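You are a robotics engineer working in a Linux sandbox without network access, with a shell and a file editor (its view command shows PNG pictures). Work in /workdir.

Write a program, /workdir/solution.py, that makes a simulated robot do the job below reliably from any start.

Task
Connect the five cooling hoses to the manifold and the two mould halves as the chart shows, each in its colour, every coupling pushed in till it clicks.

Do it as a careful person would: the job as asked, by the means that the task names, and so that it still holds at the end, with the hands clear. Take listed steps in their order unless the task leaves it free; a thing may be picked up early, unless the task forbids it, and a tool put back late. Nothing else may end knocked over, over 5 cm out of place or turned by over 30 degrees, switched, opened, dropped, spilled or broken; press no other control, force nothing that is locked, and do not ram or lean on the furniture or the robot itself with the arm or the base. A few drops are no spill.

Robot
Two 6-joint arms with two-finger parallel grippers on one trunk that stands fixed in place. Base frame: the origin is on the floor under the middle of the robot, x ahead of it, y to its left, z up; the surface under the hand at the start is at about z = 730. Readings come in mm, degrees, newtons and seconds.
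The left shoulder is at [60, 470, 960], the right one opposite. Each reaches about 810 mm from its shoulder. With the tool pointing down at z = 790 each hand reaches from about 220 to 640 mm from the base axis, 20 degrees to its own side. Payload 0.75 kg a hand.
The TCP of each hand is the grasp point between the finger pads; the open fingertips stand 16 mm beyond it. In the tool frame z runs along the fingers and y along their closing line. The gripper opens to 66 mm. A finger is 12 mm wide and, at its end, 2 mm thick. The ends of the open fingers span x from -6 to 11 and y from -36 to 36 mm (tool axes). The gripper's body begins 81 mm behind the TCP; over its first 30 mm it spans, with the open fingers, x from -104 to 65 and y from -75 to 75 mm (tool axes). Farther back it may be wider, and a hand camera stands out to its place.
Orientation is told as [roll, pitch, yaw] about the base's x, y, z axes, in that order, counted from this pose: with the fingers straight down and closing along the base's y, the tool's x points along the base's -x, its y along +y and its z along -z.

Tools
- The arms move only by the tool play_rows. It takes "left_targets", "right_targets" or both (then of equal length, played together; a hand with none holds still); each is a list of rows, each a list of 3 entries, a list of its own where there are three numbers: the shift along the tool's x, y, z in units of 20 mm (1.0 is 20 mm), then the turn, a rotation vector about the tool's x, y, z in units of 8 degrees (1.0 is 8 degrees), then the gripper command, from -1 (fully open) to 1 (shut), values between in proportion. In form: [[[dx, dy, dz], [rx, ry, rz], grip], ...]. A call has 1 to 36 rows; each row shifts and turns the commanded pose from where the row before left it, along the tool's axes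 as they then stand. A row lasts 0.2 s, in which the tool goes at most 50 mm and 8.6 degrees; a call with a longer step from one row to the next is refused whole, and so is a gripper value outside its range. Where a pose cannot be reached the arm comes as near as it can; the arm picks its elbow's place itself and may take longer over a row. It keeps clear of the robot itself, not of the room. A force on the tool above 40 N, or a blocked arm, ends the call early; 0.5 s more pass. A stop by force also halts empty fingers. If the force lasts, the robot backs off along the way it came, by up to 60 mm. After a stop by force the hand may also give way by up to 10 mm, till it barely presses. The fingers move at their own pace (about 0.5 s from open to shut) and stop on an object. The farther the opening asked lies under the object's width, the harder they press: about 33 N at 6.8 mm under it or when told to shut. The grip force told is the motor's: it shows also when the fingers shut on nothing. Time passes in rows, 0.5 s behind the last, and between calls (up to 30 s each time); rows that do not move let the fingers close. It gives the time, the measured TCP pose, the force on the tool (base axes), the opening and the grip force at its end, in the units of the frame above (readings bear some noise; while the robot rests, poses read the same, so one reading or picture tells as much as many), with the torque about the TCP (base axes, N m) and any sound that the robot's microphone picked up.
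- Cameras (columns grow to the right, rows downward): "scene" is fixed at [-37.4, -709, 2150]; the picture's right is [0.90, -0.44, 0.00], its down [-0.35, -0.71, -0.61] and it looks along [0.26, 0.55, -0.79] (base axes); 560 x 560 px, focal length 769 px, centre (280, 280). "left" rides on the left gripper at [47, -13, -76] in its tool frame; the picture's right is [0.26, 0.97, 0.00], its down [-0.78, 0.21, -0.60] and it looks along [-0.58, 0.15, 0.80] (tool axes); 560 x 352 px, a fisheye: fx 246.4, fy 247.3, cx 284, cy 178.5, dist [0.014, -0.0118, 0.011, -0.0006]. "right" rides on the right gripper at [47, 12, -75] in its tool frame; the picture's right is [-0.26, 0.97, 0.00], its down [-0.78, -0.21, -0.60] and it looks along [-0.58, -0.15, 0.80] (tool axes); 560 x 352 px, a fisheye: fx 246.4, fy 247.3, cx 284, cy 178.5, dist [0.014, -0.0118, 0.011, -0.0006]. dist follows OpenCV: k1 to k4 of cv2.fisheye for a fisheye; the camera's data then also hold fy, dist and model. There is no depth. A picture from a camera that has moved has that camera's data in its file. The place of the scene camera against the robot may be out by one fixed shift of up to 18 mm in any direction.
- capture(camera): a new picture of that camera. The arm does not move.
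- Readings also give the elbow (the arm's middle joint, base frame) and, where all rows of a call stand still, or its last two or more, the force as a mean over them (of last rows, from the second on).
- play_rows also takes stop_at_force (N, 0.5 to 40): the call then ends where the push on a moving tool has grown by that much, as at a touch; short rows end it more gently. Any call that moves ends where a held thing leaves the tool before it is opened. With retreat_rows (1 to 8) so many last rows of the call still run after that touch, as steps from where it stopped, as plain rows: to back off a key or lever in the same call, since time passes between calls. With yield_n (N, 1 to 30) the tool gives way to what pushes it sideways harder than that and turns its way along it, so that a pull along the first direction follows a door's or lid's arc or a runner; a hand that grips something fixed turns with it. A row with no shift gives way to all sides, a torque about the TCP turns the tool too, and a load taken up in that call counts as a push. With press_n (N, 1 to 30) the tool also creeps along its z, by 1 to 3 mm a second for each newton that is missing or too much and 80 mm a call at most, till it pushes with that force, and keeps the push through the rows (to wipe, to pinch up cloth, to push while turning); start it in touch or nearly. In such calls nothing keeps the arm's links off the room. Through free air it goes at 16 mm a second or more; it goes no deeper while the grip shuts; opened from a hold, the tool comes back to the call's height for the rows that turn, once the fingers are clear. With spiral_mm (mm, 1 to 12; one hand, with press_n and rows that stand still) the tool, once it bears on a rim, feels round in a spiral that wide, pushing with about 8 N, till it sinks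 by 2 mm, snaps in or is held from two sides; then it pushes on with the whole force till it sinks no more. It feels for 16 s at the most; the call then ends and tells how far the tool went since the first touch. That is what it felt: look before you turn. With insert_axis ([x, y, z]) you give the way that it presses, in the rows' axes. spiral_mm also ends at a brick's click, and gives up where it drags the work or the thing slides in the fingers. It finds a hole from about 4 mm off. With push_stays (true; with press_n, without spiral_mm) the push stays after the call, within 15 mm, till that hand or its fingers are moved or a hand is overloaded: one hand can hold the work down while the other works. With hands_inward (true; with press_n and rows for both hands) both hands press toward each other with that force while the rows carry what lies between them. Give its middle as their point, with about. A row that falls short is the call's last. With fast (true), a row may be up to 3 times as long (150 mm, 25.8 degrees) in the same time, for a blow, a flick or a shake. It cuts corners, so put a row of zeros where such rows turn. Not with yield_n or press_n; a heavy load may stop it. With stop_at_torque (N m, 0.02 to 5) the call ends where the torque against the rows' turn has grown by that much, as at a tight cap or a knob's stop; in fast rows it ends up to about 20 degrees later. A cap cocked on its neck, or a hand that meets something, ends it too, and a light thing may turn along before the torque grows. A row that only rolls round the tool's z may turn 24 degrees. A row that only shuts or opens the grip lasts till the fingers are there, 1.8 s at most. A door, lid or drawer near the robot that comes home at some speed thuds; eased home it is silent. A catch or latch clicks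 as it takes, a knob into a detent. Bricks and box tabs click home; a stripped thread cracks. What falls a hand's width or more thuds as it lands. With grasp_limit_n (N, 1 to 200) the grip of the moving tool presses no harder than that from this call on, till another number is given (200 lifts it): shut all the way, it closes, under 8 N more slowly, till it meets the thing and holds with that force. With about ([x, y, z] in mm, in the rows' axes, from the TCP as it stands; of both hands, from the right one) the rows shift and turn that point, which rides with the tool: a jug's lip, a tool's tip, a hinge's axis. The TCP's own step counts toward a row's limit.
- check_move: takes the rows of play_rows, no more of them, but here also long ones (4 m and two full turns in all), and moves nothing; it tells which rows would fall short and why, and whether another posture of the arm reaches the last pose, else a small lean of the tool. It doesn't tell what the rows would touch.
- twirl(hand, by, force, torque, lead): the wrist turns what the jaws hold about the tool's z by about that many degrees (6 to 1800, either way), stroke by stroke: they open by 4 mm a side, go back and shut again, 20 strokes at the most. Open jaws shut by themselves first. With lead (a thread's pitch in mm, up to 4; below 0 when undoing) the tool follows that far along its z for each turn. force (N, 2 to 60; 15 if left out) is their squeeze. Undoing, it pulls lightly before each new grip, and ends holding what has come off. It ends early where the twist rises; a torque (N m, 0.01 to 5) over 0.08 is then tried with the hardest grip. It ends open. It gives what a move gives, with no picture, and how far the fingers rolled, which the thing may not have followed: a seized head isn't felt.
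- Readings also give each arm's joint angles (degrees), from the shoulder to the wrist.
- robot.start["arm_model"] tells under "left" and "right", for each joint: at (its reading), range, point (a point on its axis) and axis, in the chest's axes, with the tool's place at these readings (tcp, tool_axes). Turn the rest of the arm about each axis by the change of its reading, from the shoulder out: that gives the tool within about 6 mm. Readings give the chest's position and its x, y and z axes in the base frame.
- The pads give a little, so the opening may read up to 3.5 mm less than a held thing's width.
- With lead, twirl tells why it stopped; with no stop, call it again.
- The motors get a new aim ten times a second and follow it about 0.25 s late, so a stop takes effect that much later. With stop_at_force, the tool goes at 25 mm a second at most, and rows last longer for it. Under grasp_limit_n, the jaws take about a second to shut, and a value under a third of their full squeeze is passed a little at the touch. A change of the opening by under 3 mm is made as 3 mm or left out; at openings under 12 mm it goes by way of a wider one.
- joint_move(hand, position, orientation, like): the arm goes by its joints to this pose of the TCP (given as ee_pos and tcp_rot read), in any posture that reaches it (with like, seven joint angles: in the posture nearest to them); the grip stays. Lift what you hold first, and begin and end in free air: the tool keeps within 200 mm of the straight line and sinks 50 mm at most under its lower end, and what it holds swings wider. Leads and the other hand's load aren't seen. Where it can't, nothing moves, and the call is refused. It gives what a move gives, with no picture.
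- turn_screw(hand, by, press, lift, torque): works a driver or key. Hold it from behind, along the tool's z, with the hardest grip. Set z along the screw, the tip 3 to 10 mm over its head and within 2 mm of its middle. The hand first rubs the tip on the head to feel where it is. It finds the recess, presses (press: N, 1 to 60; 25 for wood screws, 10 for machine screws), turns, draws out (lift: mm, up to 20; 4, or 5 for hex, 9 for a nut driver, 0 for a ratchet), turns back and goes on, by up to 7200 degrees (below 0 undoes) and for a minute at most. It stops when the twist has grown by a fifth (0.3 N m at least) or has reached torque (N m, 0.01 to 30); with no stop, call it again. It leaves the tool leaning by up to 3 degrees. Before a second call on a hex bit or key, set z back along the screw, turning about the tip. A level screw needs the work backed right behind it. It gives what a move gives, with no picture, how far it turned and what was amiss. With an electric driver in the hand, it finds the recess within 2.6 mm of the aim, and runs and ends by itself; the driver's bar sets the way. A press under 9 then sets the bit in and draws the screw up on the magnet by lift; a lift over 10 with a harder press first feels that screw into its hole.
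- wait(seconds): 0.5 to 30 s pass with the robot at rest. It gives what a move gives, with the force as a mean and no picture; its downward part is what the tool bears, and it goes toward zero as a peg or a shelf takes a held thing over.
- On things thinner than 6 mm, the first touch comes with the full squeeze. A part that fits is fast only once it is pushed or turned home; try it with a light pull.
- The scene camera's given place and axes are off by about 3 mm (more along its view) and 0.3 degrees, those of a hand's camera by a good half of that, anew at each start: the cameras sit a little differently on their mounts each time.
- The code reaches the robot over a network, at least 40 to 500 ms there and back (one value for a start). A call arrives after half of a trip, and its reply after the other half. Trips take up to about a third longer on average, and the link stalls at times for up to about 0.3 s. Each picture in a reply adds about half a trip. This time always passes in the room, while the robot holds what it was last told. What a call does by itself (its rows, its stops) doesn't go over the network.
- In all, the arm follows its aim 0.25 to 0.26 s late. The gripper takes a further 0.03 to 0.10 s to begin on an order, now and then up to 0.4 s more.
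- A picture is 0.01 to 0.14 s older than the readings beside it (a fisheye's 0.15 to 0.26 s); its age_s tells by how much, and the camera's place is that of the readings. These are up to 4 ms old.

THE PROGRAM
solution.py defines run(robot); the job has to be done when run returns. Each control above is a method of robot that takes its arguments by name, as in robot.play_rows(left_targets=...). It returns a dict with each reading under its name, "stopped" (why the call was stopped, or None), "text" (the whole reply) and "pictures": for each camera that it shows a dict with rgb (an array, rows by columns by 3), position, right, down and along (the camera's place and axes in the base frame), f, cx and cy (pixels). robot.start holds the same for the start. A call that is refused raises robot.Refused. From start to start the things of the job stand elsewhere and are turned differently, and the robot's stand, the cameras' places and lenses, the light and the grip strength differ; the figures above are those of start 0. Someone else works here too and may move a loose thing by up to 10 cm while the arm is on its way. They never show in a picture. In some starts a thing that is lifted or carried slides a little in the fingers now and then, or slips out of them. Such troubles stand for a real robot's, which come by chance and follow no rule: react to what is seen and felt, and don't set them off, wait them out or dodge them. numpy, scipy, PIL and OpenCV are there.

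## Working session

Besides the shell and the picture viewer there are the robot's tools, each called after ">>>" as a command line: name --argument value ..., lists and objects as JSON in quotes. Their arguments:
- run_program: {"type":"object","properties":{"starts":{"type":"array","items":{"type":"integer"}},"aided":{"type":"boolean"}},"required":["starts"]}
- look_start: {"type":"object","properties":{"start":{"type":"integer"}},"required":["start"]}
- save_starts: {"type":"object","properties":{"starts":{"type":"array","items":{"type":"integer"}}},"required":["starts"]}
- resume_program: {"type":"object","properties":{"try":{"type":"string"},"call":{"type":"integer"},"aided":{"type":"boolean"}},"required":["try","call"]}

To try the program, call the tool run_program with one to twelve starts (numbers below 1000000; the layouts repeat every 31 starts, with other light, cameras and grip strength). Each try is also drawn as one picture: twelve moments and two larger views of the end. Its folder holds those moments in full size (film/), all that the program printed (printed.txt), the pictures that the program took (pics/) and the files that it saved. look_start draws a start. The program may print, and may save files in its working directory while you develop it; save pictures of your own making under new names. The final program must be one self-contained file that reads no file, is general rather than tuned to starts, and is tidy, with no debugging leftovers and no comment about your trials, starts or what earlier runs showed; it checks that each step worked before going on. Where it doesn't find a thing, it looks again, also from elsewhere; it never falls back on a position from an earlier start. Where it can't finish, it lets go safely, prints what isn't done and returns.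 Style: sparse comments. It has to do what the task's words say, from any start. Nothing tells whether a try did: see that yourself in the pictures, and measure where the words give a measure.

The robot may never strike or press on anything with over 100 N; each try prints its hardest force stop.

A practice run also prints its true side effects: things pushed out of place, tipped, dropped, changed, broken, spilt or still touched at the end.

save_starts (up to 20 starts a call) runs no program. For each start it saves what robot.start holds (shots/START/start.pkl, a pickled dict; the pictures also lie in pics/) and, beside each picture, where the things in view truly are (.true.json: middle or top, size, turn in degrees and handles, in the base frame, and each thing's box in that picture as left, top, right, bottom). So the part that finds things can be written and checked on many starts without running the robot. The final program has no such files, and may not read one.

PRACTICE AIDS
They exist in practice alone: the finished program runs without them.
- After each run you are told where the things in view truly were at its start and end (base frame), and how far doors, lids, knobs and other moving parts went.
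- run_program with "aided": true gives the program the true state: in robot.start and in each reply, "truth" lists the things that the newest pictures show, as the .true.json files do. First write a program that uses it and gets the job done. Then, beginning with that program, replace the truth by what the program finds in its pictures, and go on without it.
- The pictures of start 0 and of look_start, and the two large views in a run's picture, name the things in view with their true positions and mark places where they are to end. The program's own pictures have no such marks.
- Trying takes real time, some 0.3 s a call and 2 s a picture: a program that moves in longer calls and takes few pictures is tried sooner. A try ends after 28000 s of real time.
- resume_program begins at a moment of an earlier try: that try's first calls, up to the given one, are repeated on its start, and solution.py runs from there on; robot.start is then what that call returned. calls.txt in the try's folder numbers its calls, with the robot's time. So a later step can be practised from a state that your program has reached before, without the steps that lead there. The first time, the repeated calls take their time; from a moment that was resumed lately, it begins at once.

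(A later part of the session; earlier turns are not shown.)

```bash
cd /workdir; cat src/h_job.py; cat src/g_act.py
```

```text
# ---------------------------------------------------------------- the job

class Job:
    ROUNDS = 45

    def __init__(self, robot):
        self.rig = Rig(robot)
        self.plugged = self.rig.plugged
        self.hoses, self.failures = [], []
        self.survey = None
        self.vain_rounds = 0
        self.reseated, self.doubtful = [], []

    def all_plugged(self):
        return len(self.plugged) == len(SOCKETS)

    def find_mould(self):
        """Looks for the manifold's rings from several places, then shows the sockets to both hands."""
        rig = self.rig
        left, right = rig.arms
        for x, y, pitch in ((350, 220, 5), (300, 100, 5), (400, 320, 5), (280, 200, 25), (420, 120, 20), (300, 380, 20), (400, 20, 10)):
            rig.swing({left: np.array([x, y, 210, 0, pitch, 0.]), right: np.array([330, -300, 210, 0, 5, 0.])})
            rig.look(left)
            if rig.calibration.found:
                self.tour(SURVEY_STOPS[::-1])
                return

    def tour(self, stops):
        views = []
        for arm in self.rig.arms:
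            arm.grip = -1.
        for stop in stops:
            self.rig.swing(dict(zip(self.rig.arms, stop)))
            views += [self.rig.look(arm) for arm in self.rig.arms]
        return views

    def look_round(self):
        """Surveys the table, from other places after rounds that brought nothing."""
        aside = (0, 0, 35, -35)[self.vain_rounds % 4]
        self.survey = Survey(self.tour(SURVEY_STOPS + aside * np.array([0, 1, 0, -.25, 0, 0])))
        self.hoses = [hose for colour in COLOURS for hose in self.survey.hoses(colour, self.plugged, self.hoses)]
        show(self)

    def sockets_for(self, hose):
        """The sockets for a hose's first and second end."""
        links = [sockets for colour, *sockets in CHART if colour == hose.colour]
        if hose.sockets():
            return next(link for a, b in links for link in ([a, b], [b, a]) if link[0] == hose.ends[0].socket)
        links = [sockets for sockets in links if not self.plugged & set(sockets)]
        mates = [other for other in self.hoses if other.colour == hose.colour and other is not hose and not other.sockets()]
        sockets = links[-any(other.line[:, 1].mean() > hose.line[:, 1].mean() for other in mates)]
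        return sockets if hose.line[0, 1] > hose.line[-1, 1] else sockets[::-1]

    def sequel_cost(self, hose, which, socket, other_grasp):
        """How badly a hose will lie once one end is plugged: pushed into a bow, or with its other end under a loop."""
        line = hose.line if which else hose.line[::-1]
        length, pushed = HOSE_LENGTH[hose.colour], hose.surplus(which, socket)
        if pushed > 80 and self.vain_rounds < 5:
            return np.inf
        drawn = int(np.clip((norm(line[0] - SOCKETS[socket]) + 25 - length) / Survey.STRIDE, 0, len(line) - 5))
        if drawn < 2 or pushed > 0:
            return 8 * ramp(pushed, -30, 100) + 4 * (other_grasp is None)
        axis = unit(line[drawn] - line[drawn + 2])
        end = line[drawn] + np.outer([0, 20, 40], axis)
        loops = hose_balls([other for other in self.hoses if other.sockets()])
        return 4 * ramp(np.min(norm(loops[:, None, :2] - end[:, :2]), initial=99), 30, 12)

    def try_plugging(self, hoses):
        """Plugs the end that is easiest to take, draws its hose out and leaves the fewest ends covered."""
        options = []
        for hose in hoses:
            sockets = self.sockets_for(hose)
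            if hose.sockets() and not hose.sure:
                continue
            grasps = {n: plan_plugging(self.rig.arms, self.hoses, hose, end, sockets[n], self.failures)
                      for n, end in enumerate(hose.ends) if not end.socket}
            loop = finished_loop(hose.colour, sockets)
            covered = sum(ramp(norm(loop - end.centre[:2]).min(), 40, 20) for other in self.hoses if other is not hose for end in other.loose_ends())
            riders = sum(other.lies_on(hose) for other in self.hoses if other is not hose and not other.sockets())
            cost = 2.5 * covered + 3 * riders + 3 * (not hose.sure) + 6 * (len(hose.ends) < 2) - hose.line[:, 0].mean() / 40
            sequels = {n: 0 if hose.sockets() else self.sequel_cost(hose, n, sockets[n], grasps.get(1 - n)) for n in grasps}
            pr('  option', hose.colour, [(sockets[n], g and (g.arm.side, round(float(g.cost), 1)), round(float(sequels[n]), 1)) for n, g in grasps.items()], 'covers %.1f riders %d cost %.1f' % (covered, riders, cost))
            options += [(cost + .4 * grasp.cost + sequels[n], grasp, sockets[n]) for n, grasp in grasps.items() if grasp and sequels[n] < np.inf]
        if options:
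            _, grasp, socket = min(options, key=lambda option: option[0])
            pr('PLUG', grasp.colour, socket, grasp.arm.side, grasp.pose(), grasp.opening, tag('plug' + socket))
            self.failures.append(grasp)
            Plugging(self.rig, pick(self.rig, grasp), socket).run()
            self.failures.pop()
            self.reseated.clear()
            self.vain_rounds = 0
        return bool(options)

    def leading_end(self, hose):
        """Which end of a hose to move: one behind the sockets' face, else the one that pulls it to its sockets."""
        if len(hose.loose_ends()) < 2:
            return 1
        sockets = self.sockets_for(hose)
        return min((0, 1), key=lambda n: hose.surplus(n, sockets[n]) - 1000 * (hose.ends[n].centre[0] > 0))

    def is_hemmed_in(self, hose):
        loops = hose_balls([other for other in self.hoses if len(other.sockets()) == 2])
        return len(hose.ends) == 2 and np.any(norm(loops[:, :2] - hose.ends[self.leading_end(hose)].centre[:2]) < 30)

    def try_shifting(self, hoses):
        """Lays an end that is hidden, hemmed in or out of reach at a better place."""
        for hose in hoses:
            sockets, which = self.sockets_for(hose), self.leading_end(hose)
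            if len(hose.loose_ends()) == 2:
                which ^= self.vain_rounds // 4 % 2
            plan = Shift(self.rig.arms, self.hoses, hose, which, sockets[which], self.failures).plan(self.survey)
            if plan:
                grasp, way = plan
                pr('SHIFT', hose.colour, which, grasp.arm.side, grasp.coupling is not None, grasp.pose(), grasp.opening, 'by', way[1], way[2][2], 'to', way[-1], tag('shift'))
                self.failures.append(grasp)
                pick(self.rig, grasp)
                carry(self.rig, grasp.arm, way[:-1])
                lower(self.rig, grasp.arm)
                grasp.arm.laden = False
                return True
        return False

    def step(self):
        """Takes the hoses in this order: begun, behind the sockets' face, at the table's edge, short, hemmed in, the rest."""
        self.vain_rounds += 1
        unfinished = [hose for hose in self.hoses if len(hose.sockets()) < 2]
        begun = [hose for hose in unfinished if hose.sockets()]
        urgent = begun + [hose for hose in unfinished if hose.line[:, 0].max() > 5] if self.vain_rounds % 5 else []
        at_edge = [hose for hose in unfinished if hose.line[:, 0].min() < TABLE_EDGE + 18 and self.vain_rounds % 5]
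        short = [hose for hose in unfinished if hose.colour == 'yellow' and self.vain_rounds < 4]
        hemmed_in = [hose for hose in unfinished if self.is_hemmed_in(hose) and self.vain_rounds < 3]
        for to_plug, to_shift in ((begun, urgent), (at_edge, at_edge), (short, short), (hemmed_in, hemmed_in), (unfinished, unfinished)):
            if self.try_plugging(to_plug) or self.try_shifting(to_shift):
                return

    def look_at_seats(self):
        """The plugged couplings that stand farther out than their neighbours or are not seen, and the sockets of the latter."""
        rig, proud, unseen = self.rig, {}, set(self.plugged)
        for side, sockets, pose in CHECK_STOPS:
            arm, sockets = rig.arms[SIDES.index(side)], self.plugged & set(sockets)
            if sockets:
                arm.grip = -1.
                rig.swing({arm: at_height(pose, TRAVEL_HEIGHT), rig.other(arm): PARKED[rig.other(arm).side]})
                rig.move(arm, pose, rest=2)
                view = rig.look(arm)
                fits = [SeatedFit([view], seated_in(socket)).solve([5, 4, .5], [5, 1]) for socket in sorted(sockets)]
                pr('seats', *['%s %s %.2f' % (f.socket, f.centre - SOCKETS[f.socket], f.match) for f in fits])
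                fits = [fit for fit in fits if fit.match > .3]
                usual = np.median([fit.centre[0] for fit in fits] + [-SEATED])
                unseen -= {fit.socket for fit in fits}
                proud.update({fit.socket: fit for fit in fits if fit.centre[0] < usual - 2})
        return [*proud.values(), *map(seated_in, sorted(unseen))], unseen

    def check_seats(self):
        """Pushes doubtful couplings home again, twice at the most. Tells whether none was left to push."""
        self.doubtful, unseen = self.look_at_seats()
        couplings = [coupling for coupling in self.doubtful if self.reseated.count(coupling.socket) < 2]
        for coupling in couplings:
            pr('RESEAT', coupling.socket, coupling.centre, tag('reseat'))
            self.reseated.append(coupling.socket)
            if not reseat(self.rig, coupling):
                self.plugged -= unseen & {coupling.socket}
            self.clear_hands()
        return not couplings

    def clear_hands(self):
        """Lays down what a hand still holds, and lifts both hands clear."""
        for arm in self.rig.arms:
            if arm.laden and arm.opening > 3:
                with suppress(Setback):
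                    lower(self.rig, arm)
            for _ in range(3):
                if arm.laden or arm.pose()[2] < TRAVEL_HEIGHT - 25:
                    with suppress(Setback):
                        let_go(self.rig, arm)

    def work(self):
        """Works by rounds till all couplings are seen to be home, and tells whether they are."""
        troubled = False
        for _ in range(self.ROUNDS):
            try:
                if not self.rig.calibration.found:
                    self.find_mould()
                    continue
                if troubled or self.vain_rounds % 4 == 3 or self.all_plugged():
                    troubled = False
                    if self.check_seats() and self.all_plugged():
                        self.rig.swing({arm: PARKED[arm.side] for arm in self.rig.arms})
                        return True
                if not self.all_plugged():
                    tag('survey')
                    self.look_round()
                    self.step()
            except Setback as setback:
                print('Setback:', setback)
                pr('SETBACK', setback)
                troubled = any(arm.pose()[2] < CARRY_HEIGHT + 20 and arm.grip > 0 for arm in self.rig.arms)
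            self.clear_hands()
        return False


# ---------------------------------------------------------------- handling the hoses

def sighted(views, grasp):
    """The grasp, moved to where close pictures show the thing."""
    if grasp.coupling:
        guess = grasp.coupling
        if grasp.grounded and abs(rise_of(guess.axis)) < 8:
            guess = replace(guess, centre=np.r_[guess.centre[:2], SLEEVE_RADIUS], axis=heading(yaw_of(guess.axis)))
        seen = CouplingFit(views, guess).solve([5, 5, 2 * len(views)], [8, 3 * len(views)])
        pr('hover', seen.centre, seen.centre - grasp.coupling.centre, '%.0f %.0f m %.2f' % (yaw_of(seen.axis), rise_of(seen.axis), seen.match), truth_near(seen.centre))
        if seen.match > .25 and seen.is_near(grasp.coupling, 14, 20):
            return grasp.moved_to(seen)
    else:
        offsets = np.outer(np.arange(-14, 14.1, .5), unit(cross(UP, grasp.axis)))
        strips = grasp.middle + offsets[:, None] + np.outer(np.arange(-12, 13, 3), grasp.axis)
        shown = sample(views[-1].maps, views[-1].project(strips))[..., COLOURS.index(grasp.colour)].mean(1)
        shown = ndi.gaussian_filter1d(shown, 5, mode='constant')
        best = np.argmax(shown - norm(offsets) / 60)
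        pr('hover hose', offsets[best], '%.2f' % shown[best])
        if shown[best] > .45:
            return replace(grasp, middle=grasp.middle + offsets[best])
    raise Setback('it is not where it was')


def touch_down(rig, arm, pose, start, beyond):
    """Lowers the fingers by steps till they bear on something or are so far beyond the pose. Gives their height over it."""
    height = np.inf
    for distance in np.arange(start, -beyond - 10, -3.):
        rig.move(arm, backed_off(pose, distance), free=False, pace=5)
        last, height = height, arm.pose()[2] - pose[2]
        pr('down', distance, arm.pose() - pose, arm.force)
        if height < -beyond:
            break
        if last - height < 1.2:
            rig.move(arm, arm.pose(), free=False)
            break
    return height


def pick(rig, grasp):
    """Looks at the thing from close by, lowers the fingers round it and shuts them. Gives the grasp as made."""
    arm, other = grasp.arm, rig.other(grasp.arm)
    above, hover, _ = grasp.way_in()
    arm.grip = 1 - grasp.opening / 33
    rig.swing({arm: above, other: PARKED[other.side]})
    side_views = []
    if grasp.coupling and not (grasp.grounded and abs(rise_of(grasp.axis)) < 8):
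        across = unit(cross(UP, grasp.axis))
        rig.move(arm, moved(hover, 20 * UP - 40 * np.copysign(1, across[0]) * across), rest=2)
        side_views.append(rig.look(arm))
    rig.move(arm, hover, rest=2)
    for _ in range(2):
        grasp = sighted([*side_views, rig.look(arm)], grasp)
        rig.move(arm, backed_off(grasp.pose(), 24), rest=2)
    pose = grasp.pose()
    rig.settle(arm, backed_off(pose, 22))
    if touch_down(rig, arm, pose, 5, 5 if grasp.grounded else -1) > 4.5 + abs(grasp.roll) / 8:
        raise Setback('the fingers came down on something')
    rig.jaws(arm, 0 if grasp.coupling else 3)
    pr('shut', arm.opening, arm.pose() - pose, arm.force)
    if not -3.6 < arm.opening - 2 * grasp.radius < 1:
        raise Setback('the fingers did not shut on it')
    arm.laden = True
    return grasp


def carry(rig, arm, way):
    """Follows the poses with a hose in the hand. Goes back along them if it is caught."""
    for n, pose in enumerate(way):
        with suppress(Setback):
            rig.move(arm, pose, pace=12, free=False)
        pr('carry', n, arm.pose()[:3] - pose[:3], arm.force, arm.opening)
        if norm(arm.pose()[:3] - pose[:3]) > 17:
            rig.move(arm, *way[max(n - 1, 0)::-1], pace=12, free=False)
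            lower(rig, arm)
            rig.jaws(arm, 25)
            arm.laden = False
            raise Setback('the hose is caught')
        arm.learn_sag()


def lower(rig, arm):
    """Lowers a hand by steps, till the fingers are on the table or on what lies there."""
    pose = arm.pose()
    for height in (30, 22, 15, 9):
        rig.move(arm, at_height(pose, height), free=False, pace=8)
        if arm.pose()[2] > height + 4:
            return


def let_go(rig, arm):
    """Opens the fingers and draws the hand up out of the hoses."""
    rig.jaws(arm, max(25, arm.opening))
    arm.laden = False
    clear = backed_off(arm.pose(), 45)
    rig.move(arm, clear, at_height(clear, max(clear[2], TRAVEL_HEIGHT)), pace=14)


def push(rig, arm, aim, force):
    """Pushes toward the socket while the hand circles about a pose, a little under it, so that the coupling does not jam."""
    aim = np.r_[arm.pose()[0] + 1, aim[1], aim[2] - .08 * force, aim[3:]]
    circle = [moved(aim, (turn / 4, .1 * force * np.sin(turn), .2 * force * np.cos(turn))) for turn in np.arange(1, 7) * np.pi / 3]
    with suppress(Setback):
        rig.move(arm, *circle, moved(aim, 2 * AHEAD), free=False, force=min(force, arm.hardest_push(arm.q)) * AHEAD)


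def push_home(rig, arm, goal, forces):
    """Pushes ever harder till a click is heard or the fingers have slid to the goal, and steers them to stay in line with it."""
    aim = goal.copy()
    for force in forces:
        if rig.clicked or arm.pose()[0] > goal[0]:
            break
        aim[1:3] += .8 * (goal - arm.pose())[1:3]
        push(rig, arm, aim, force)
        pr('push', force, (arm.pose() - goal)[:3] + 15 * AHEAD, arm.force)
    relax(rig, arm)


def relax(rig, arm):
    for _ in range(3):
        with suppress(Setback):
            return rig.move(arm, arm.pose(), free=False)


def push_from_behind(rig, arm, rear):
    """Takes the hose at a coupling's rear, where the fingers cannot slide, and pushes till it clicks. Tells whether it was there."""
    for back, higher in ((6, 2), (-1, 1.5), (7, 4)):
        if rig.clicked:
            break
        pose = backed_off(moved(rear, -back * AHEAD), -3)
        rig.jaws(arm, 23)
        rig.move(arm, pose, pace=6)
        rig.settle(arm, pose)
        rig.jaws(arm, 0)
        pr('ferrule', arm.opening, arm.pose() - pose)
        if arm.opening < 4:
            return False
        push_home(rig, arm, moved(pose, (15 + back, 0, higher)), (12, 17, 21, 25, 28))
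    return True


def reseat(rig, coupling):
    """Pushes a coupling home that stands out of its socket. Tells whether it was there."""
    options = [(*plugging_pose(arm, coupling.socket, 20), arm) for arm in rig.arms]
    pose, _, arm = min(options, key=lambda option: option[1] + 100 * (option[2].spare_reach(option[0]) < 10))
    pose[0], pose[2] = coupling.centre[0] - HALF_COUPLING, pose[2] + MOUTH[2]
    arm.grip, rig.clicked = 1 - 23 / 33, False
    rig.swing({arm: at_height(backed_off(pose, 55), TRAVEL_HEIGHT), rig.other(arm): PARKED[rig.other(arm).side]})
    rig.move(arm, backed_off(pose, 55), rest=2)
    seen = SeatedFit([rig.look(arm)], coupling).solve([4, 4, .5], [5, 1])
    pr('reseat', coupling.socket, seen.centre - SOCKETS[coupling.socket], seen.match, truth_near(seen.centre))
    if seen.match > .3:
        pose[:2] = seen.at(-HALF_COUPLING)[:2]
    rig.move(arm, backed_off(pose, 20))
    return push_from_behind(rig, arm, pose)


class Plugging:
    """Brings the coupling in a hand into a socket by sight and pushes it home."""
    NUDGES = ((0, 0), (0, 1), (0, 2.6), (0, -2.6), (2.6, 0), (-2.6, 0), (0, 0))
    LOOKOUTS = ((-24, 0, 0), (-28, 0, -5), (-20, 2, 3), (-32, -3, 2), (-18, 0, -6))

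    def __init__(self, rig, grasp, socket):
        self.rig, self.arm, self.socket = rig, grasp.arm, socket
        self.mouth = SOCKETS[socket] + MOUTH
        self.way = way_to_socket(grasp, socket)
        p, R = tool_frame(grasp.pose() if grasp.grounded else np.r_[self.arm.pose()[:3], grasp.pose()[3:]])
        centre = (grasp.coupling.centre - p) @ R * [1, 0, 1]
        self.held = self.taken = replace(grasp.coupling, centre=centre, axis=grasp.coupling.axis @ R)
        self.farther = self.arm.farther

    def held_tip(self):
        """The tip in the tool frame. One finger hides part of the coupling, which so seems to lie toward the other."""
        tip = self.held.at(HALF_COUPLING)
        return tip + self.farther * unit(tip - self.arm.camera) + .03 * self.arm.camera * LEFT

    def tip(self):
        p, R = tool_frame(self.arm.pose())
        return p + R @ self.held_tip() - self.mouth

    def pose_for(self, *tip):
        """The hand's pose with the coupling along the socket's axis and its tip so far from the mouth."""
        R = tool_frame(self.way[-1])[1]
        R = rot(cross(R @ self.held.axis, AHEAD)) @ R
        return pose_of(self.mouth + tip - R @ self.held_tip(), R)

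    def look_from(self, tip):
        """A picture with the tip at about this place, where the near finger leaves the socket in sight."""
        tip = rot(AHEAD * np.radians(self.way[-1][5])) @ (tip + .3 * self.arm.camera * LEFT)
        self.rig.move(self.arm, self.pose_for(*tip), rest=2)
        if self.arm.opening < 11:
            raise Setback('the coupling slipped out')
        return self.rig.look(self.arm)

    def see_coupling(self):
        """Sees against the table how the coupling sits in the fingers."""
        view = self.look_from((-46, 0, -10))
        p, R = view.tool
        seen = replace(self.taken, centre=p + R @ self.taken.centre, axis=R @ self.taken.axis)
        axes = np.c_[seen.axis, R[:, 1], cross(seen.axis, R[:, 1])]
        seen = CouplingFit([view], seen, blur=.6, between_fingers=True).solve([4, 1.5, .3], [1, 6], axes)
        self.held = replace(seen, centre=(seen.centre - p) @ R, axis=seen.axis @ R)
        pr('held', self.held.centre, 'from', self.taken.centre, 'ang', np.degrees(np.arcsin(self.held.axis[1:])), '%.0f' % np.degrees(np.arcsin(self.taken.axis[2])), 'm %.2f' % seen.match, view.sockets, 'now', self.tip(), truth_near(seen.centre))
        if seen.match < .3:
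            raise Setback('the coupling is not seen in the fingers')
        if room_clearance(self.arm, self.pose_for(8, 0, 0), hand_points(15)) < 0 or self.arm.spare_reach(self.pose_for(8, 0, 0)) < 5:
            raise Setback('the coupling sits badly in the fingers')

    def see_socket(self):
        for n, tip in enumerate(self.LOOKOUTS):
            sockets = self.look_from(tip).sockets
            pr('rings', sockets, self.tip())
            if self.socket in sockets or sockets and n >= 2:
                return
        raise Setback('the socket is not seen')

    def enter(self, across):
        """Tells whether the tip found the socket's mouth, and then pushes on till it clicks or the fingers slide."""
        rig, arm = self.rig, self.arm
        for depth in (-14, -8, -3.5):
            rig.move(arm, self.pose_for(depth, *across))
        pr('near', self.tip())
        rig.move(arm, self.pose_for(2, *across), free=False, pace=2)
        pr('touch', self.tip(), arm.force)
        aim, depths = self.pose_for(LATCH_DEPTH + 1, *across), []
        for force in (6, 10, 13):
            push(rig, arm, aim, force)
            pr('push', force, self.tip(), arm.force)
            aim[1:3] = arm.pose()[1:3]
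            depths.append(self.tip()[0])
            gain = depths[-1] - depths[0]
            if rig.clicked or force > 6 and (depths[-1] > 6.5 or gain > 2):
                push_home(rig, arm, aim, (14, 17, 20, 23))
                return True
            if force > 6 and depths[-1] < 2.5 and gain < 1:
                break
        relax(rig, arm)
        return False

    def find_mouth(self):
        for across in self.NUDGES:
            self.see_coupling()
            self.see_socket()
            if self.enter(np.array(across)):
                self.arm.farther += .5 * np.clip(self.farther - self.arm.farther, -3, 3)
                return
            # The tip met the face, which tells how far from the camera it truly is.
            self.farther -= 1.15 * np.clip(self.tip()[0] - .5, -4, 4)
            pr('missed', self.farther)
            self.rig.move(self.arm, self.pose_for(-12, 0, 0), pace=4)
        raise Setback('the coupling does not go in')

    def put_back(self):
        """Lays the coupling down as it lay, but beyond its socket, so that the hose is not pushed toward the table's edge."""
        pose, place = self.arm.pose(), self.way[1].copy()
        side = np.sign(place[3])
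        place[1] = side * max(side * place[1], side * pose[1] + 70)
        self.rig.move(self.arm, moved(pose, -20 * AHEAD), self.way[-2], place, pace=10, free=False)

    def run(self):
        rig, arm = self.rig, self.arm
        carry(rig, arm, self.way[:-1])
        rig.clicked = False
        try:
            self.find_mouth()
        except Setback:
            if not rig.clicked:
                self.put_back()
                raise
        rig.plugged.add(self.socket)
        arm.laden = False
        rear = self.mouth + (min(self.tip()[0], 7) - 2 * HALF_COUPLING) * AHEAD
        push_from_behind(rig, arm, np.r_[rear, self.pose_for(0, 0, 0)[3:]])
        if not rig.clicked:
            raise Setback('the coupling did not click')
```

```bash
cd /workdir; cat src/e_see.py; cat src/y_log.py src/z_run.py
```

```text
# ---------------------------------------------------------------- couplings

@dataclass(eq=False)
class Coupling:
    colour: str
    centre: np.ndarray
    axis: np.ndarray
    match: float = 1.
    socket: str = None

    def at(self, along):
        return self.centre + np.multiply.outer(along, self.axis)

    def echoes(self, other):
        """Whether this is only another coupling, taken to be at a wrong depth."""
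        gap = self.centre - other.centre
        return norm(gap) < 13 or norm(gap) < 32 and gap[2] > 7

    def is_near(self, other, distance, degrees):
        return norm(self.centre - other.centre) < distance and self.axis @ other.axis > np.cos(np.radians(degrees))


def seated_in(socket):
    return Coupling(COLOUR_AT[socket], SOCKETS[socket] - SEATED * AHEAD, AHEAD, socket=socket)


class CouplingFit:
    """Fits the outline of a coupling to the pixels around a guess, in one picture or several."""
    # Tip, sleeve, collar, ferrule and hose: their ends along the axis, their radius and whether they are brass.
    PARTS = ((12, 24, 4.1, 1), (-12, 12, 7.8, 0), (-16, -12, 6.4, 1), (-24, -16, 5, 1), (-60, -24, 4, 0))
    POWERS = (1, 2, 1, 1, 1)

    def __init__(self, views, guess, margin=10., blur=1., between_fingers=False):
        self.guess, self.bloom = guess, 0.
        own = COLOURS.index(guess.colour)
        rows = [np.zeros((0, 10))]
        for view in views:
            distance = norm(guess.centre - view.p)
            pixel = distance / view.f[0]
            stride = max(1, int(blur / pixel))
            ends = view.project(guess.at([-32 - margin, 26 + margin]))
            low = np.maximum(ends.min(0) - (9 + margin) / pixel, 0).astype(int)
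            high = np.maximum(ends.max(0) + (9 + margin) / pixel, 0).astype(int)
            window = np.s_[low[1]:high[1]:stride, low[0]:high[0]:stride]
            rays, maps = view.rays(view.grid[window].reshape(-1, 2)), view.maps[window].reshape(-1, 3)
            seen, plain, free = maps[:, [own, BRASS]], view.plain[window].reshape(-1, 3), view.free[window].ravel()
            if between_fingers:
                free = np.maximum(free, ramp(seen.max(1), .7, 1))
            covered = np.delete(maps * plain, [own, BRASS], 1).max(1)
            weight = free * np.maximum(plain[:, own], seen[:, 1]) * (1 - .9 * covered)
            weight = weight * (view.depth[window].ravel() > distance - 12) * (stride * pixel) ** 2 * min(1, 260 / distance) ** 2
            s, t, _ = self._polar(view.p, rays, guess.centre, guess.axis)
            keep = (weight > 0) & (t < 9 + margin) & (s > -32 - margin) & (s < 30 + margin)
            rows.append(np.c_[np.tile(view.p, (len(rays), 1)), rays, seen, weight, np.full(len(rays), pixel)][keep])
        rows = np.vstack(rows)
        self.origins, self.rays, self.seen = rows[:, :3], rows[:, 3:6], rows[:, 6:8]
        self.weight, self.blur = rows[:, 8], np.hypot(rows[:, 9], blur)
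        self.mix = np.ones((2, 2)) if own == BRASS else np.eye(2)

    @staticmethod
    def _polar(origins, rays, centre, axis):
        """Where rays pass an axis: how far along it, how far off it, and the cosine between them."""
        offset, cosine = origins - centre, rays @ axis
        sine2 = np.maximum(1 - cosine ** 2, .02)
        along = (offset @ axis - cosine * (offset * rays).sum(-1)) / sine2
        return along, np.abs((offset * cross(rays, axis)).sum(-1)) / np.sqrt(sine2), cosine

    def _draw(self, centre, axis, blur):
        s, t, cosine = self._polar(self.origins, self.rays, centre, axis)
        t, sine = np.maximum(t - self.bloom, 0), np.sqrt(np.maximum(1 - cosine ** 2, .02))
        covers = []
        for back, front, radius, _ in self.PARTS:
            inside = np.minimum(s - back, front - s) * sine + np.sqrt(np.maximum(radius ** 2 - t ** 2, 0)) * np.abs(cosine)
            covers.append(ramp(radius - t, -blur, blur) * ramp(inside, -blur, blur))
        covers = np.array(covers)
        clear = 1 - covers + 1e-6
        before = np.where(cosine < 0, np.cumprod(clear, 0), np.cumprod(clear[::-1], 0)[::-1]) / clear
        return covers * before, s, t

    def _misses(self, centre, axis, blur):
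        drawn = self._draw(centre, axis, blur)[0].T @ self.mix[[part[3] for part in self.PARTS]]
        return ((drawn - self.seen) * np.sqrt(self.weight)[:, None]).ravel()

    def solve(self, spread, turn_spread, axes=np.eye(3)):
        """The best fit, held to the guess by spreads along the given axes and in yaw and rise."""
        guess = self.guess
        side = unit(cross(axes[:, 2], guess.axis))
        turns = np.radians([side, cross(guess.axis, side)])
        prior, steps = np.diag(2 / np.r_[spread, turn_spread] ** 2), np.array([.3, .3, .3, 1, 1])

        def placed(x):
            return guess.centre + axes @ x[:3], unit(guess.axis + x[3:] @ turns)

        x = np.zeros(5)
        for widen in (3, 1.2, 0):
            for _ in range(8):
                misses = self._misses(*placed(x), self.blur + widen)
                J = np.array([self._misses(*placed(x + step), self.blur + widen) - misses for step in np.diag(steps)]).T / steps
                change = np.linalg.solve(J.T @ J + prior, J.T @ misses + prior @ x)
                x = x - np.clip(change, -15 * steps, 15 * steps)
                if np.abs(change / steps).max() < .4 + widen / 2:
                    break
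        centre, axis = placed(x)
        return replace(guess, centre=centre, axis=axis, match=self.match(centre, axis))

    def match(self, centre, axis):
        """From 0 to 1: how well the tip, the wide sleeve, the ferrule and the hose are all there."""
        (tip, sleeve, collar, ferrule, hose), s, t = self._draw(centre, axis, self.blur)
        own, brass = self.seen.T
        beyond = (1 - tip - sleeve) * ramp(s, 25, 28) * ramp(t, 5, 3)

        def share(part, there, prior):
            part = part ** 2 * self.weight
            return (part @ there + 6 * prior) / (part.sum() + 6)

        self.shares = [share(tip, brass, .5) / .65, share(sleeve * (t > 4.5), own, .4) / .75, share(collar + ferrule, brass, .4) / .55,
                       share(hose * (s > -36), own, .6) / .75, share(beyond, 1 - .7 * own, .8) / .95]
        return float(np.prod(np.minimum(self.shares, 1) ** self.POWERS) + .01 * np.sum(self.shares))


class SeatedFit(CouplingFit):
    """The same for a coupling in a socket, leaving out the pixels of the socket's ring."""
    POWERS = (0, 1, 1, 1, 0)

    def __init__(self, views, guess):
        super().__init__(views, guess, blur=.6)
        on_face = self.origins - self.rays * self.origins[:, :1] / self.rays[:, :1]
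        self.weight = self.weight * (norm(on_face - SOCKETS[guess.socket]) > RING_RADIUS + 3)
        self.bloom = .35 * (guess.colour == 'yellow')


# ---------------------------------------------------------------- the hoses on the table

@dataclass(eq=False)
class Hose:
    """A hose's line runs from its first end to its second. Ends that are not seen are missing."""
    colour: str
    ends: list
    line: np.ndarray
    sure: bool = True

    def fine_line(self):
        return ndi.zoom(self.line, (3, 1), order=1)

    def lies_on(self, other):
        gaps, nearest = cKDTree(other.fine_line()[:, :2]).query(self.fine_line()[:, :2])
        crossing = np.abs(np.arange(len(gaps)) - gaps.argmin()) < 8
        return gaps.min() < 6 and np.mean(self.fine_line()[crossing, 2] - other.fine_line()[nearest[crossing], 2]) > 0

    def loose_ends(self):
        return [end for end in self.ends if not end.socket]

    def sockets(self):
        return [end.socket for end in self.ends if end.socket]

    def surplus(self, which, socket):
        """How much too near the other end lies to a socket, along their row, for the hose to be pulled there and not pushed."""
        near, far = self.line[[-1, 0] if which else [0, -1], 1]
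        return .72 * HOSE_LENGTH[self.colour] - (far - SOCKETS[socket][1]) * np.sign(far - near)


class Survey:
    """Several pictures fused into a grid that tells how likely each colour is at each place."""
    LOW, STEP, SHAPE = np.array([-312, -730, 4]), np.array([3, 3, 4]), (130, 315, 27)
    STRIDE = 10.

    def __init__(self, views):
        self.views = views
        self.margins = {}
        points = (np.indices(self.SHAPE).reshape(3, -1).T * self.STEP + self.LOW).astype(np.float32)
        total, weight = np.zeros((2, len(points), 3), np.float32)
        for view in views:
            local = (points - view.p.astype(np.float32)) @ view.R.astype(np.float32)
            pixels, distance = view.pixels(local), norm(local)
            sight = (sample(view.depth, pixels) > distance - 4) * np.minimum(1, 260 / distance) ** 2
            loose = view.maps * view.plain
            known = view.free[..., None] * view.plain * (1 - .8 * np.minimum(loose.sum(2, keepdims=True) - loose, 1))
            total += sample(view.maps * known, pixels) * sight[:, None]
            weight += sample(known, pixels) * sight[:, None]
        self.grid = ((total + .08 * .3) / (weight + .08)).T.reshape(3, *self.SHAPE)
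        self.grid[:, block_distance(points).reshape(self.SHAPE) < 0] = 0

    def at(self, channel, points):
        index = (points - self.LOW) / self.STEP
        index[..., 2] = index[..., 2].clip(0, self.SHAPE[2] - 1)
        return ndi.map_coordinates(self.grid[channel], np.moveaxis(index, -1, 0), order=1, cval=.3)

    def couplings(self, colour):
        """Loose couplings of a colour, the best match first."""
        own = COLOURS.index(colour)
        places = np.argwhere(self.grid[own, :, :, 1:7] > .55) * self.STEP + self.LOW + 4 * UP
        places = places[box_distance(places, *KEEP_OUT[0]) > 0]
        axes = heading(np.arange(0, 180, 15))
        sides = cross(UP, axes)

        def there(channel, s, t):
            return self.at(channel, places[:, None] + s * axes + t * sides)

        wide = np.minimum(there(own, 6, 6) + there(own, -6, 6), there(own, 6, -6) + there(own, -6, -6)) / 2
        ending = 1 - .7 * np.minimum(there(own, 32, 0), there(own, -32, 0))
        scores = wide * ending * np.sqrt((there(BRASS, 17, 0) + .05) * (there(BRASS, -17, 0) + .05))
        best, axes = scores.max(1) * (1 - places[:, 2] / 150), axes[scores.argmax(1)]
        found = []
        self.tried = []
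        for _ in range(10 if len(places) else 0):
            n = best.argmax()
            if best[n] < .12:
                break
            fits = [CouplingFit(self.views, Coupling(colour, places[n], way * axes[n]), blur=1.5).solve([8, 8, 8], [20, 12])
                    for way in (1, -1)]
            fit = max(fits, key=lambda fit: fit.match)
            self.tried.append((best[n], places[n], fit, min(f.match for f in fits)))
            best[(norm(places[:, :2] - places[n, :2]) < 12) | (fit.match > .7) & (norm(places[:, :2] - fit.centre[:2]) < 14)] = 0
            found.append(fit)
        found.sort(key=lambda fit: -fit.match)
        return [fit for n, fit in enumerate(found)
                if fit.match > .25 and fit.centre[2] < 34 and not any(fit.echoes(better) for better in found[:n])]

    def trace(self, start, others, claimed=None, share=1):
        """Follows a hose for its length from a coupling. Gives cost and line to each other coupling, and to None."""
        own, count = COLOURS.index(start.colour), round(share * HOSE_LENGTH[start.colour] / self.STRIDE)
        turns = np.array(list(product((0, -5, 5, -12, 12, -23, 23), (0, -8, 8, -20, 20))), float)
        bending = (turns ** 2).sum(1) / 350
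        places = start.at(-HALF_COUPLING)[None]
        angles, costs = np.array([[yaw_of(-start.axis), rise_of(-start.axis)]]), np.zeros(1)
        lines = places[:, None]
        best = {}
        for step in range(1, count + 3):
            parent = np.repeat(np.arange(len(places)), len(turns))
            angles = (angles[:, None] + turns).reshape(-1, 2)
            ahead = places[parent] + self.STRIDE * heading(*angles.T)
            ahead[:, 2] = np.maximum(ahead[:, 2], HOSE_RADIUS)
            moves = ahead - places[parent]
            angles[:, 1] = rise_of(moves)
            there = (self.at(own, ahead) + self.at(own, ahead - moves / 2)) / 2
            if claimed:
                there = np.minimum(there, .15 + ramp(claimed.query(ahead, distance_upper_bound=10)[0], 5, 10))
            costs = (costs[:, None] + bending).ravel() - 1.5 * np.log(.03 + .97 * there) + np.minimum(ahead[:, 2], 40) / 300
            order = np.argsort(costs)[:6000]
            cells = np.round(np.c_[ahead[order] / [2.5, 2.5, 4], angles[order] / [10, 16]]).astype(np.int64)
            keep = order[np.sort(np.unique(cells @ (1000 ** np.arange(5)), return_index=True)[1])[:500]]
            places, angles, costs = ahead[keep], angles[keep], costs[keep]
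            lines = np.concatenate([lines[parent[keep]], places[:, None]], 1)
            if step == count:
                best[None] = costs[0], lines[0]
            for other in others if step >= count - 2 else ():
                gap = other.at(-HALF_COUPLING) - places
                along = gap @ other.axis
                astray = norm(gap - along[:, None] * other.axis)
                excess = (step - count) * self.STRIDE + along
                total = (costs * count / step + (astray / 3) ** 2 + (along / 8) ** 2 + (excess / 7) ** 2
                         + 15 * (1 - heading(*angles.T) @ other.axis))
                if total.min() < best.get(other, [np.inf])[0]:
                    best[other] = total.min(), lines[total.argmin()]
        return best

    def strays(self, colour, known):
        """A hose that shows no coupling, if the known ones leave a stretch of its colour over."""
        own = COLOURS.index(colour)
        places = np.argwhere(self.grid[own, :, :, :18] > .8) * self.STEP + self.LOW
        places = places[box_distance(places[:, :2], *TABLE_TOP) < -10]
        for hose in known:
            places = places[cKDTree(hose.fine_line()[:, :2]).query(places[:, :2])[0] > 20]
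        if len(places) < 100:
            return []
        densest = places[cKDTree(places).query_ball_point(places, 50, return_length=True).argmax()]
        near = places[norm(places - densest) < 25]
        axis = heading(yaw_of(np.linalg.eigh(np.cov(near[:, :2].T))[1][:, 1]))
        there, back = (self.trace(Coupling(colour, near.mean(0) + HALF_COUPLING * way, way), [], share=.6)[None][1] for way in (axis, -axis))
        there, back = (half[:1 + np.argmax(np.cumsum(self.at(own, half.copy()) - .5))] for half in (there, back))
        line = np.vstack([there[::-1], back[1:]])
        return [Hose(colour, [], line if line[0, 0] > line[-1, 0] else line[::-1], False)] if len(line) > 12 else []

    def hoses(self, colour, plugged, earlier):
        """The hoses of a colour: the pairing of couplings that their lines and the earlier hoses bear out best."""
        hoses, ends, count = [], [], 0
        for _, *sockets in (link for link in CHART if link[0] == colour):
            seated = [seated_in(socket) for socket in sockets if socket in plugged]
            if len(seated) == 2:
                there, back = (self.trace(end, [], share=.5)[None][1] for end in seated)
                hoses.append(Hose(colour, seated, np.vstack([there, back[::-1]])))
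            else:
                ends, count = ends + seated, count + 1
        if not count:
            return hoses
        ends += self.couplings(colour)[:2 * count + 1 - len(ends)]
        traces = {end: self.trace(end, [other for other in ends if other is not end]) for end in ends}
        before = [end for hose in earlier for end in hose.loose_ends() if end.colour == colour]
        unmoved = {end for end in ends if any(end.is_near(old, 10, 20) for old in before)}
        costs = {Hose(colour, [end], traces[end][None][1]): traces[end][None][0] + 8 for end in ends}
        for a, b in combinations(ends, 2):
            if not b.socket:
                there, back = traces[a][b], traces[b][a]
                hose = Hose(colour, [a, b], there[1] if there[0] < back[0] else back[1][::-1])
                costs[hose] = min(there[0], back[0]) - 6 * ({a, b} <= unmoved)
        options = []
        for choice in (choice for n in range(count + 1) for choice in combinations(costs, n)):
            used = [end for hose in choice for end in hose.ends]
            if len(set(used)) == len(used):
                unused = sum(500 if end.socket else 30 * end.match for end in ends if end not in used)
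                options.append((sum(map(costs.get, choice)) + unused + 16 * (count - len(choice)), choice))
        options.sort(key=lambda option: option[0])
        self.margins[colour] = [round(o[0]) for o in options[:3]]
        hoses += options[0][1]
        for hose in options[0][1]:
            hose.sure = all(hose in choice for cost, choice in options if cost < options[0][0] + 5)
            twins = [other.fine_line() for other in hoses if other is not hose and len(other.ends) > 1]
            if len(hose.ends) < 2 and twins:
                hose.line = self.trace(hose.ends[0], [], cKDTree(twins[0]))[None][1]
        return hoses + (self.strays(colour, hoses) if len(options[0][1]) < count else [])
# ---- development only
import pickle, sys, time, traceback, copy
np.set_printoptions(linewidth=200, suppress=True, precision=1)
LOG = []; OUT = []; STATE = {}; RESUME = None
def pr(*a):
    if not OUT: OUT.append(open('out.txt', 'w'))
    print(STATE.get('n', 0), *a, file=OUT[0], flush=True)
class Spy:
    def __init__(s, robot):
        s.r = robot; s.start = RESUME['start'] if RESUME else robot.start; s.Refused = robot.Refused
        STATE['n'] = RESUME['base'] if RESUME else 0
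        LOG.append(('start', {}, s.start, dict(base=STATE['n'], cal=RESUME and RESUME['cal'])))
    def __getattr__(s, name):
        def f(**k):
            o = getattr(s.r, name)(**k); STATE['n'] += 1
            job = STATE['job']; rig = job.rig
            if 'truth' in o and name == 'capture': STATE['truth'] = o['truth']
            o2 = dict(o); o2.pop('text', None)
            if name == 'capture':
                o2['pictures'] = {c: {**d, 'rgb': cv2.imencode('.png', d['rgb'])[1]} for c, d in o['pictures'].items()}
            elif o['stopped'] or o.get('heard'): pr('   **', o['stopped'], o.get('heard'))
            STATE['reply'] = o if name != 'capture' else STATE.get('reply')
            LOG.append((name, k if name == 'capture' else {n: len(v) if isinstance(v, list) else v for n, v in k.items()}, o2,
                        dict(tag=STATE.get('tag'), cal=copy.deepcopy({n: v for n, v in vars(rig.calibration).items() if n != 'chains'}), job=dict(plugged=copy.copy(job.plugged), vain_rounds=job.vain_rounds),
                             arms={a.side: dict(lean=a.lean, aim=a.aim, sag=a.sag, grip=a.grip, laden=a.laden, camera=a.camera, farther=a.farther) for a in rig.arms})))
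            if STATE['n'] % 100 == 0: save()
            return o
        return f
def save(): pickle.dump(LOG, open('log.pkl', 'wb'))
def begin(robot):
    job = STATE['job'] = Job(Spy(robot))
    if RESUME:
        vars(job.rig.calibration).update(copy.deepcopy(RESUME['cal'])); vars(job).update(RESUME['job'] or {}); job.rig.plugged = job.plugged
        for a in job.rig.arms: vars(a).update(RESUME['arms'][a.side])
    return job
def truth_near(p):
    cal = STATE['job'].rig.calibration
    T = [((np.array(t['centre']) - cal.x[:3]) @ rot(UP * cal.x[3]), t['tilt'], t['centre']) for t in STATE.get('truth') or [] if t['name'].endswith('coupling')]
    if T:
        t = min(T, key=lambda t: norm(t[0] - p)); return 'TRUE %s tilt %s' % (t[0] - p, t[1])
    return ''
def tag(name):
    STATE['k'] = STATE.get('k', 0) + (name == 'survey'); STATE['tag'] = '%s_%d' % (name, STATE['k'])
    return 'cpu %.0f' % time.process_time()
def show(job):
    sv = job.survey
    pr('survey', STATE['k'], sv.margins, 'cpu %.0f' % time.process_time())
    for h in job.hoses:
        if len(h.sockets()) < 2: pr('  ', h.colour, h.sure, *['%s %.0f m%.2f' % (e.socket or e.centre, yaw_of(e.axis), e.match) for e in h.ends], h.line[-1] if len(h.ends) < 2 else '')
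    out = []
    for c, *ss in CHART:
        for s in ss:
            if s in job.plugged:
                f = SeatedFit(sv.views, seated_in(s)).solve([3, 3, 3], [2, 2]); out.append('%s %s %.2f' % (s, f.centre - SOCKETS[s], f.match))
    if out: pr('   seated', *out)
    g = np.moveaxis(sv.grid[..., :2].max(-1), 0, -1); k = 3
    im = np.clip(g @ np.array([[0, 0, 255], [255, 60, 0], [0, 255, 255]], np.float32), 0, 255).astype(np.uint8)
    im = cv2.resize(im[::-1, ::-1], None, fx=k, fy=k)
    px = lambda p: np.int32((np.array(sv.SHAPE[:2]) - .5 - (p[..., :2] - sv.LOW[:2]) / 3) * k)[..., ::-1]
    for h in job.hoses:
        cv2.polylines(im, [px(h.line)], False, dict(red=(180, 180, 255), blue=(255, 220, 150), yellow=(255, 255, 255))[h.colour], 2 if len(h.sockets()) == 2 else 1)
        for a in h.ends: cv2.arrowedLine(im, tuple(px(a.at(-24))), tuple(px(a.at(24))), (255, 0, 255), 2)
    cv2.imwrite('top%02d.png' % STATE['k'], im)
def run(robot):
    job = begin(robot); job.ROUNDS = 26
    try:
        pr('END', job.work(), sorted(job.plugged))
    except Exception: pr(traceback.format_exc())
    finally: save()
```

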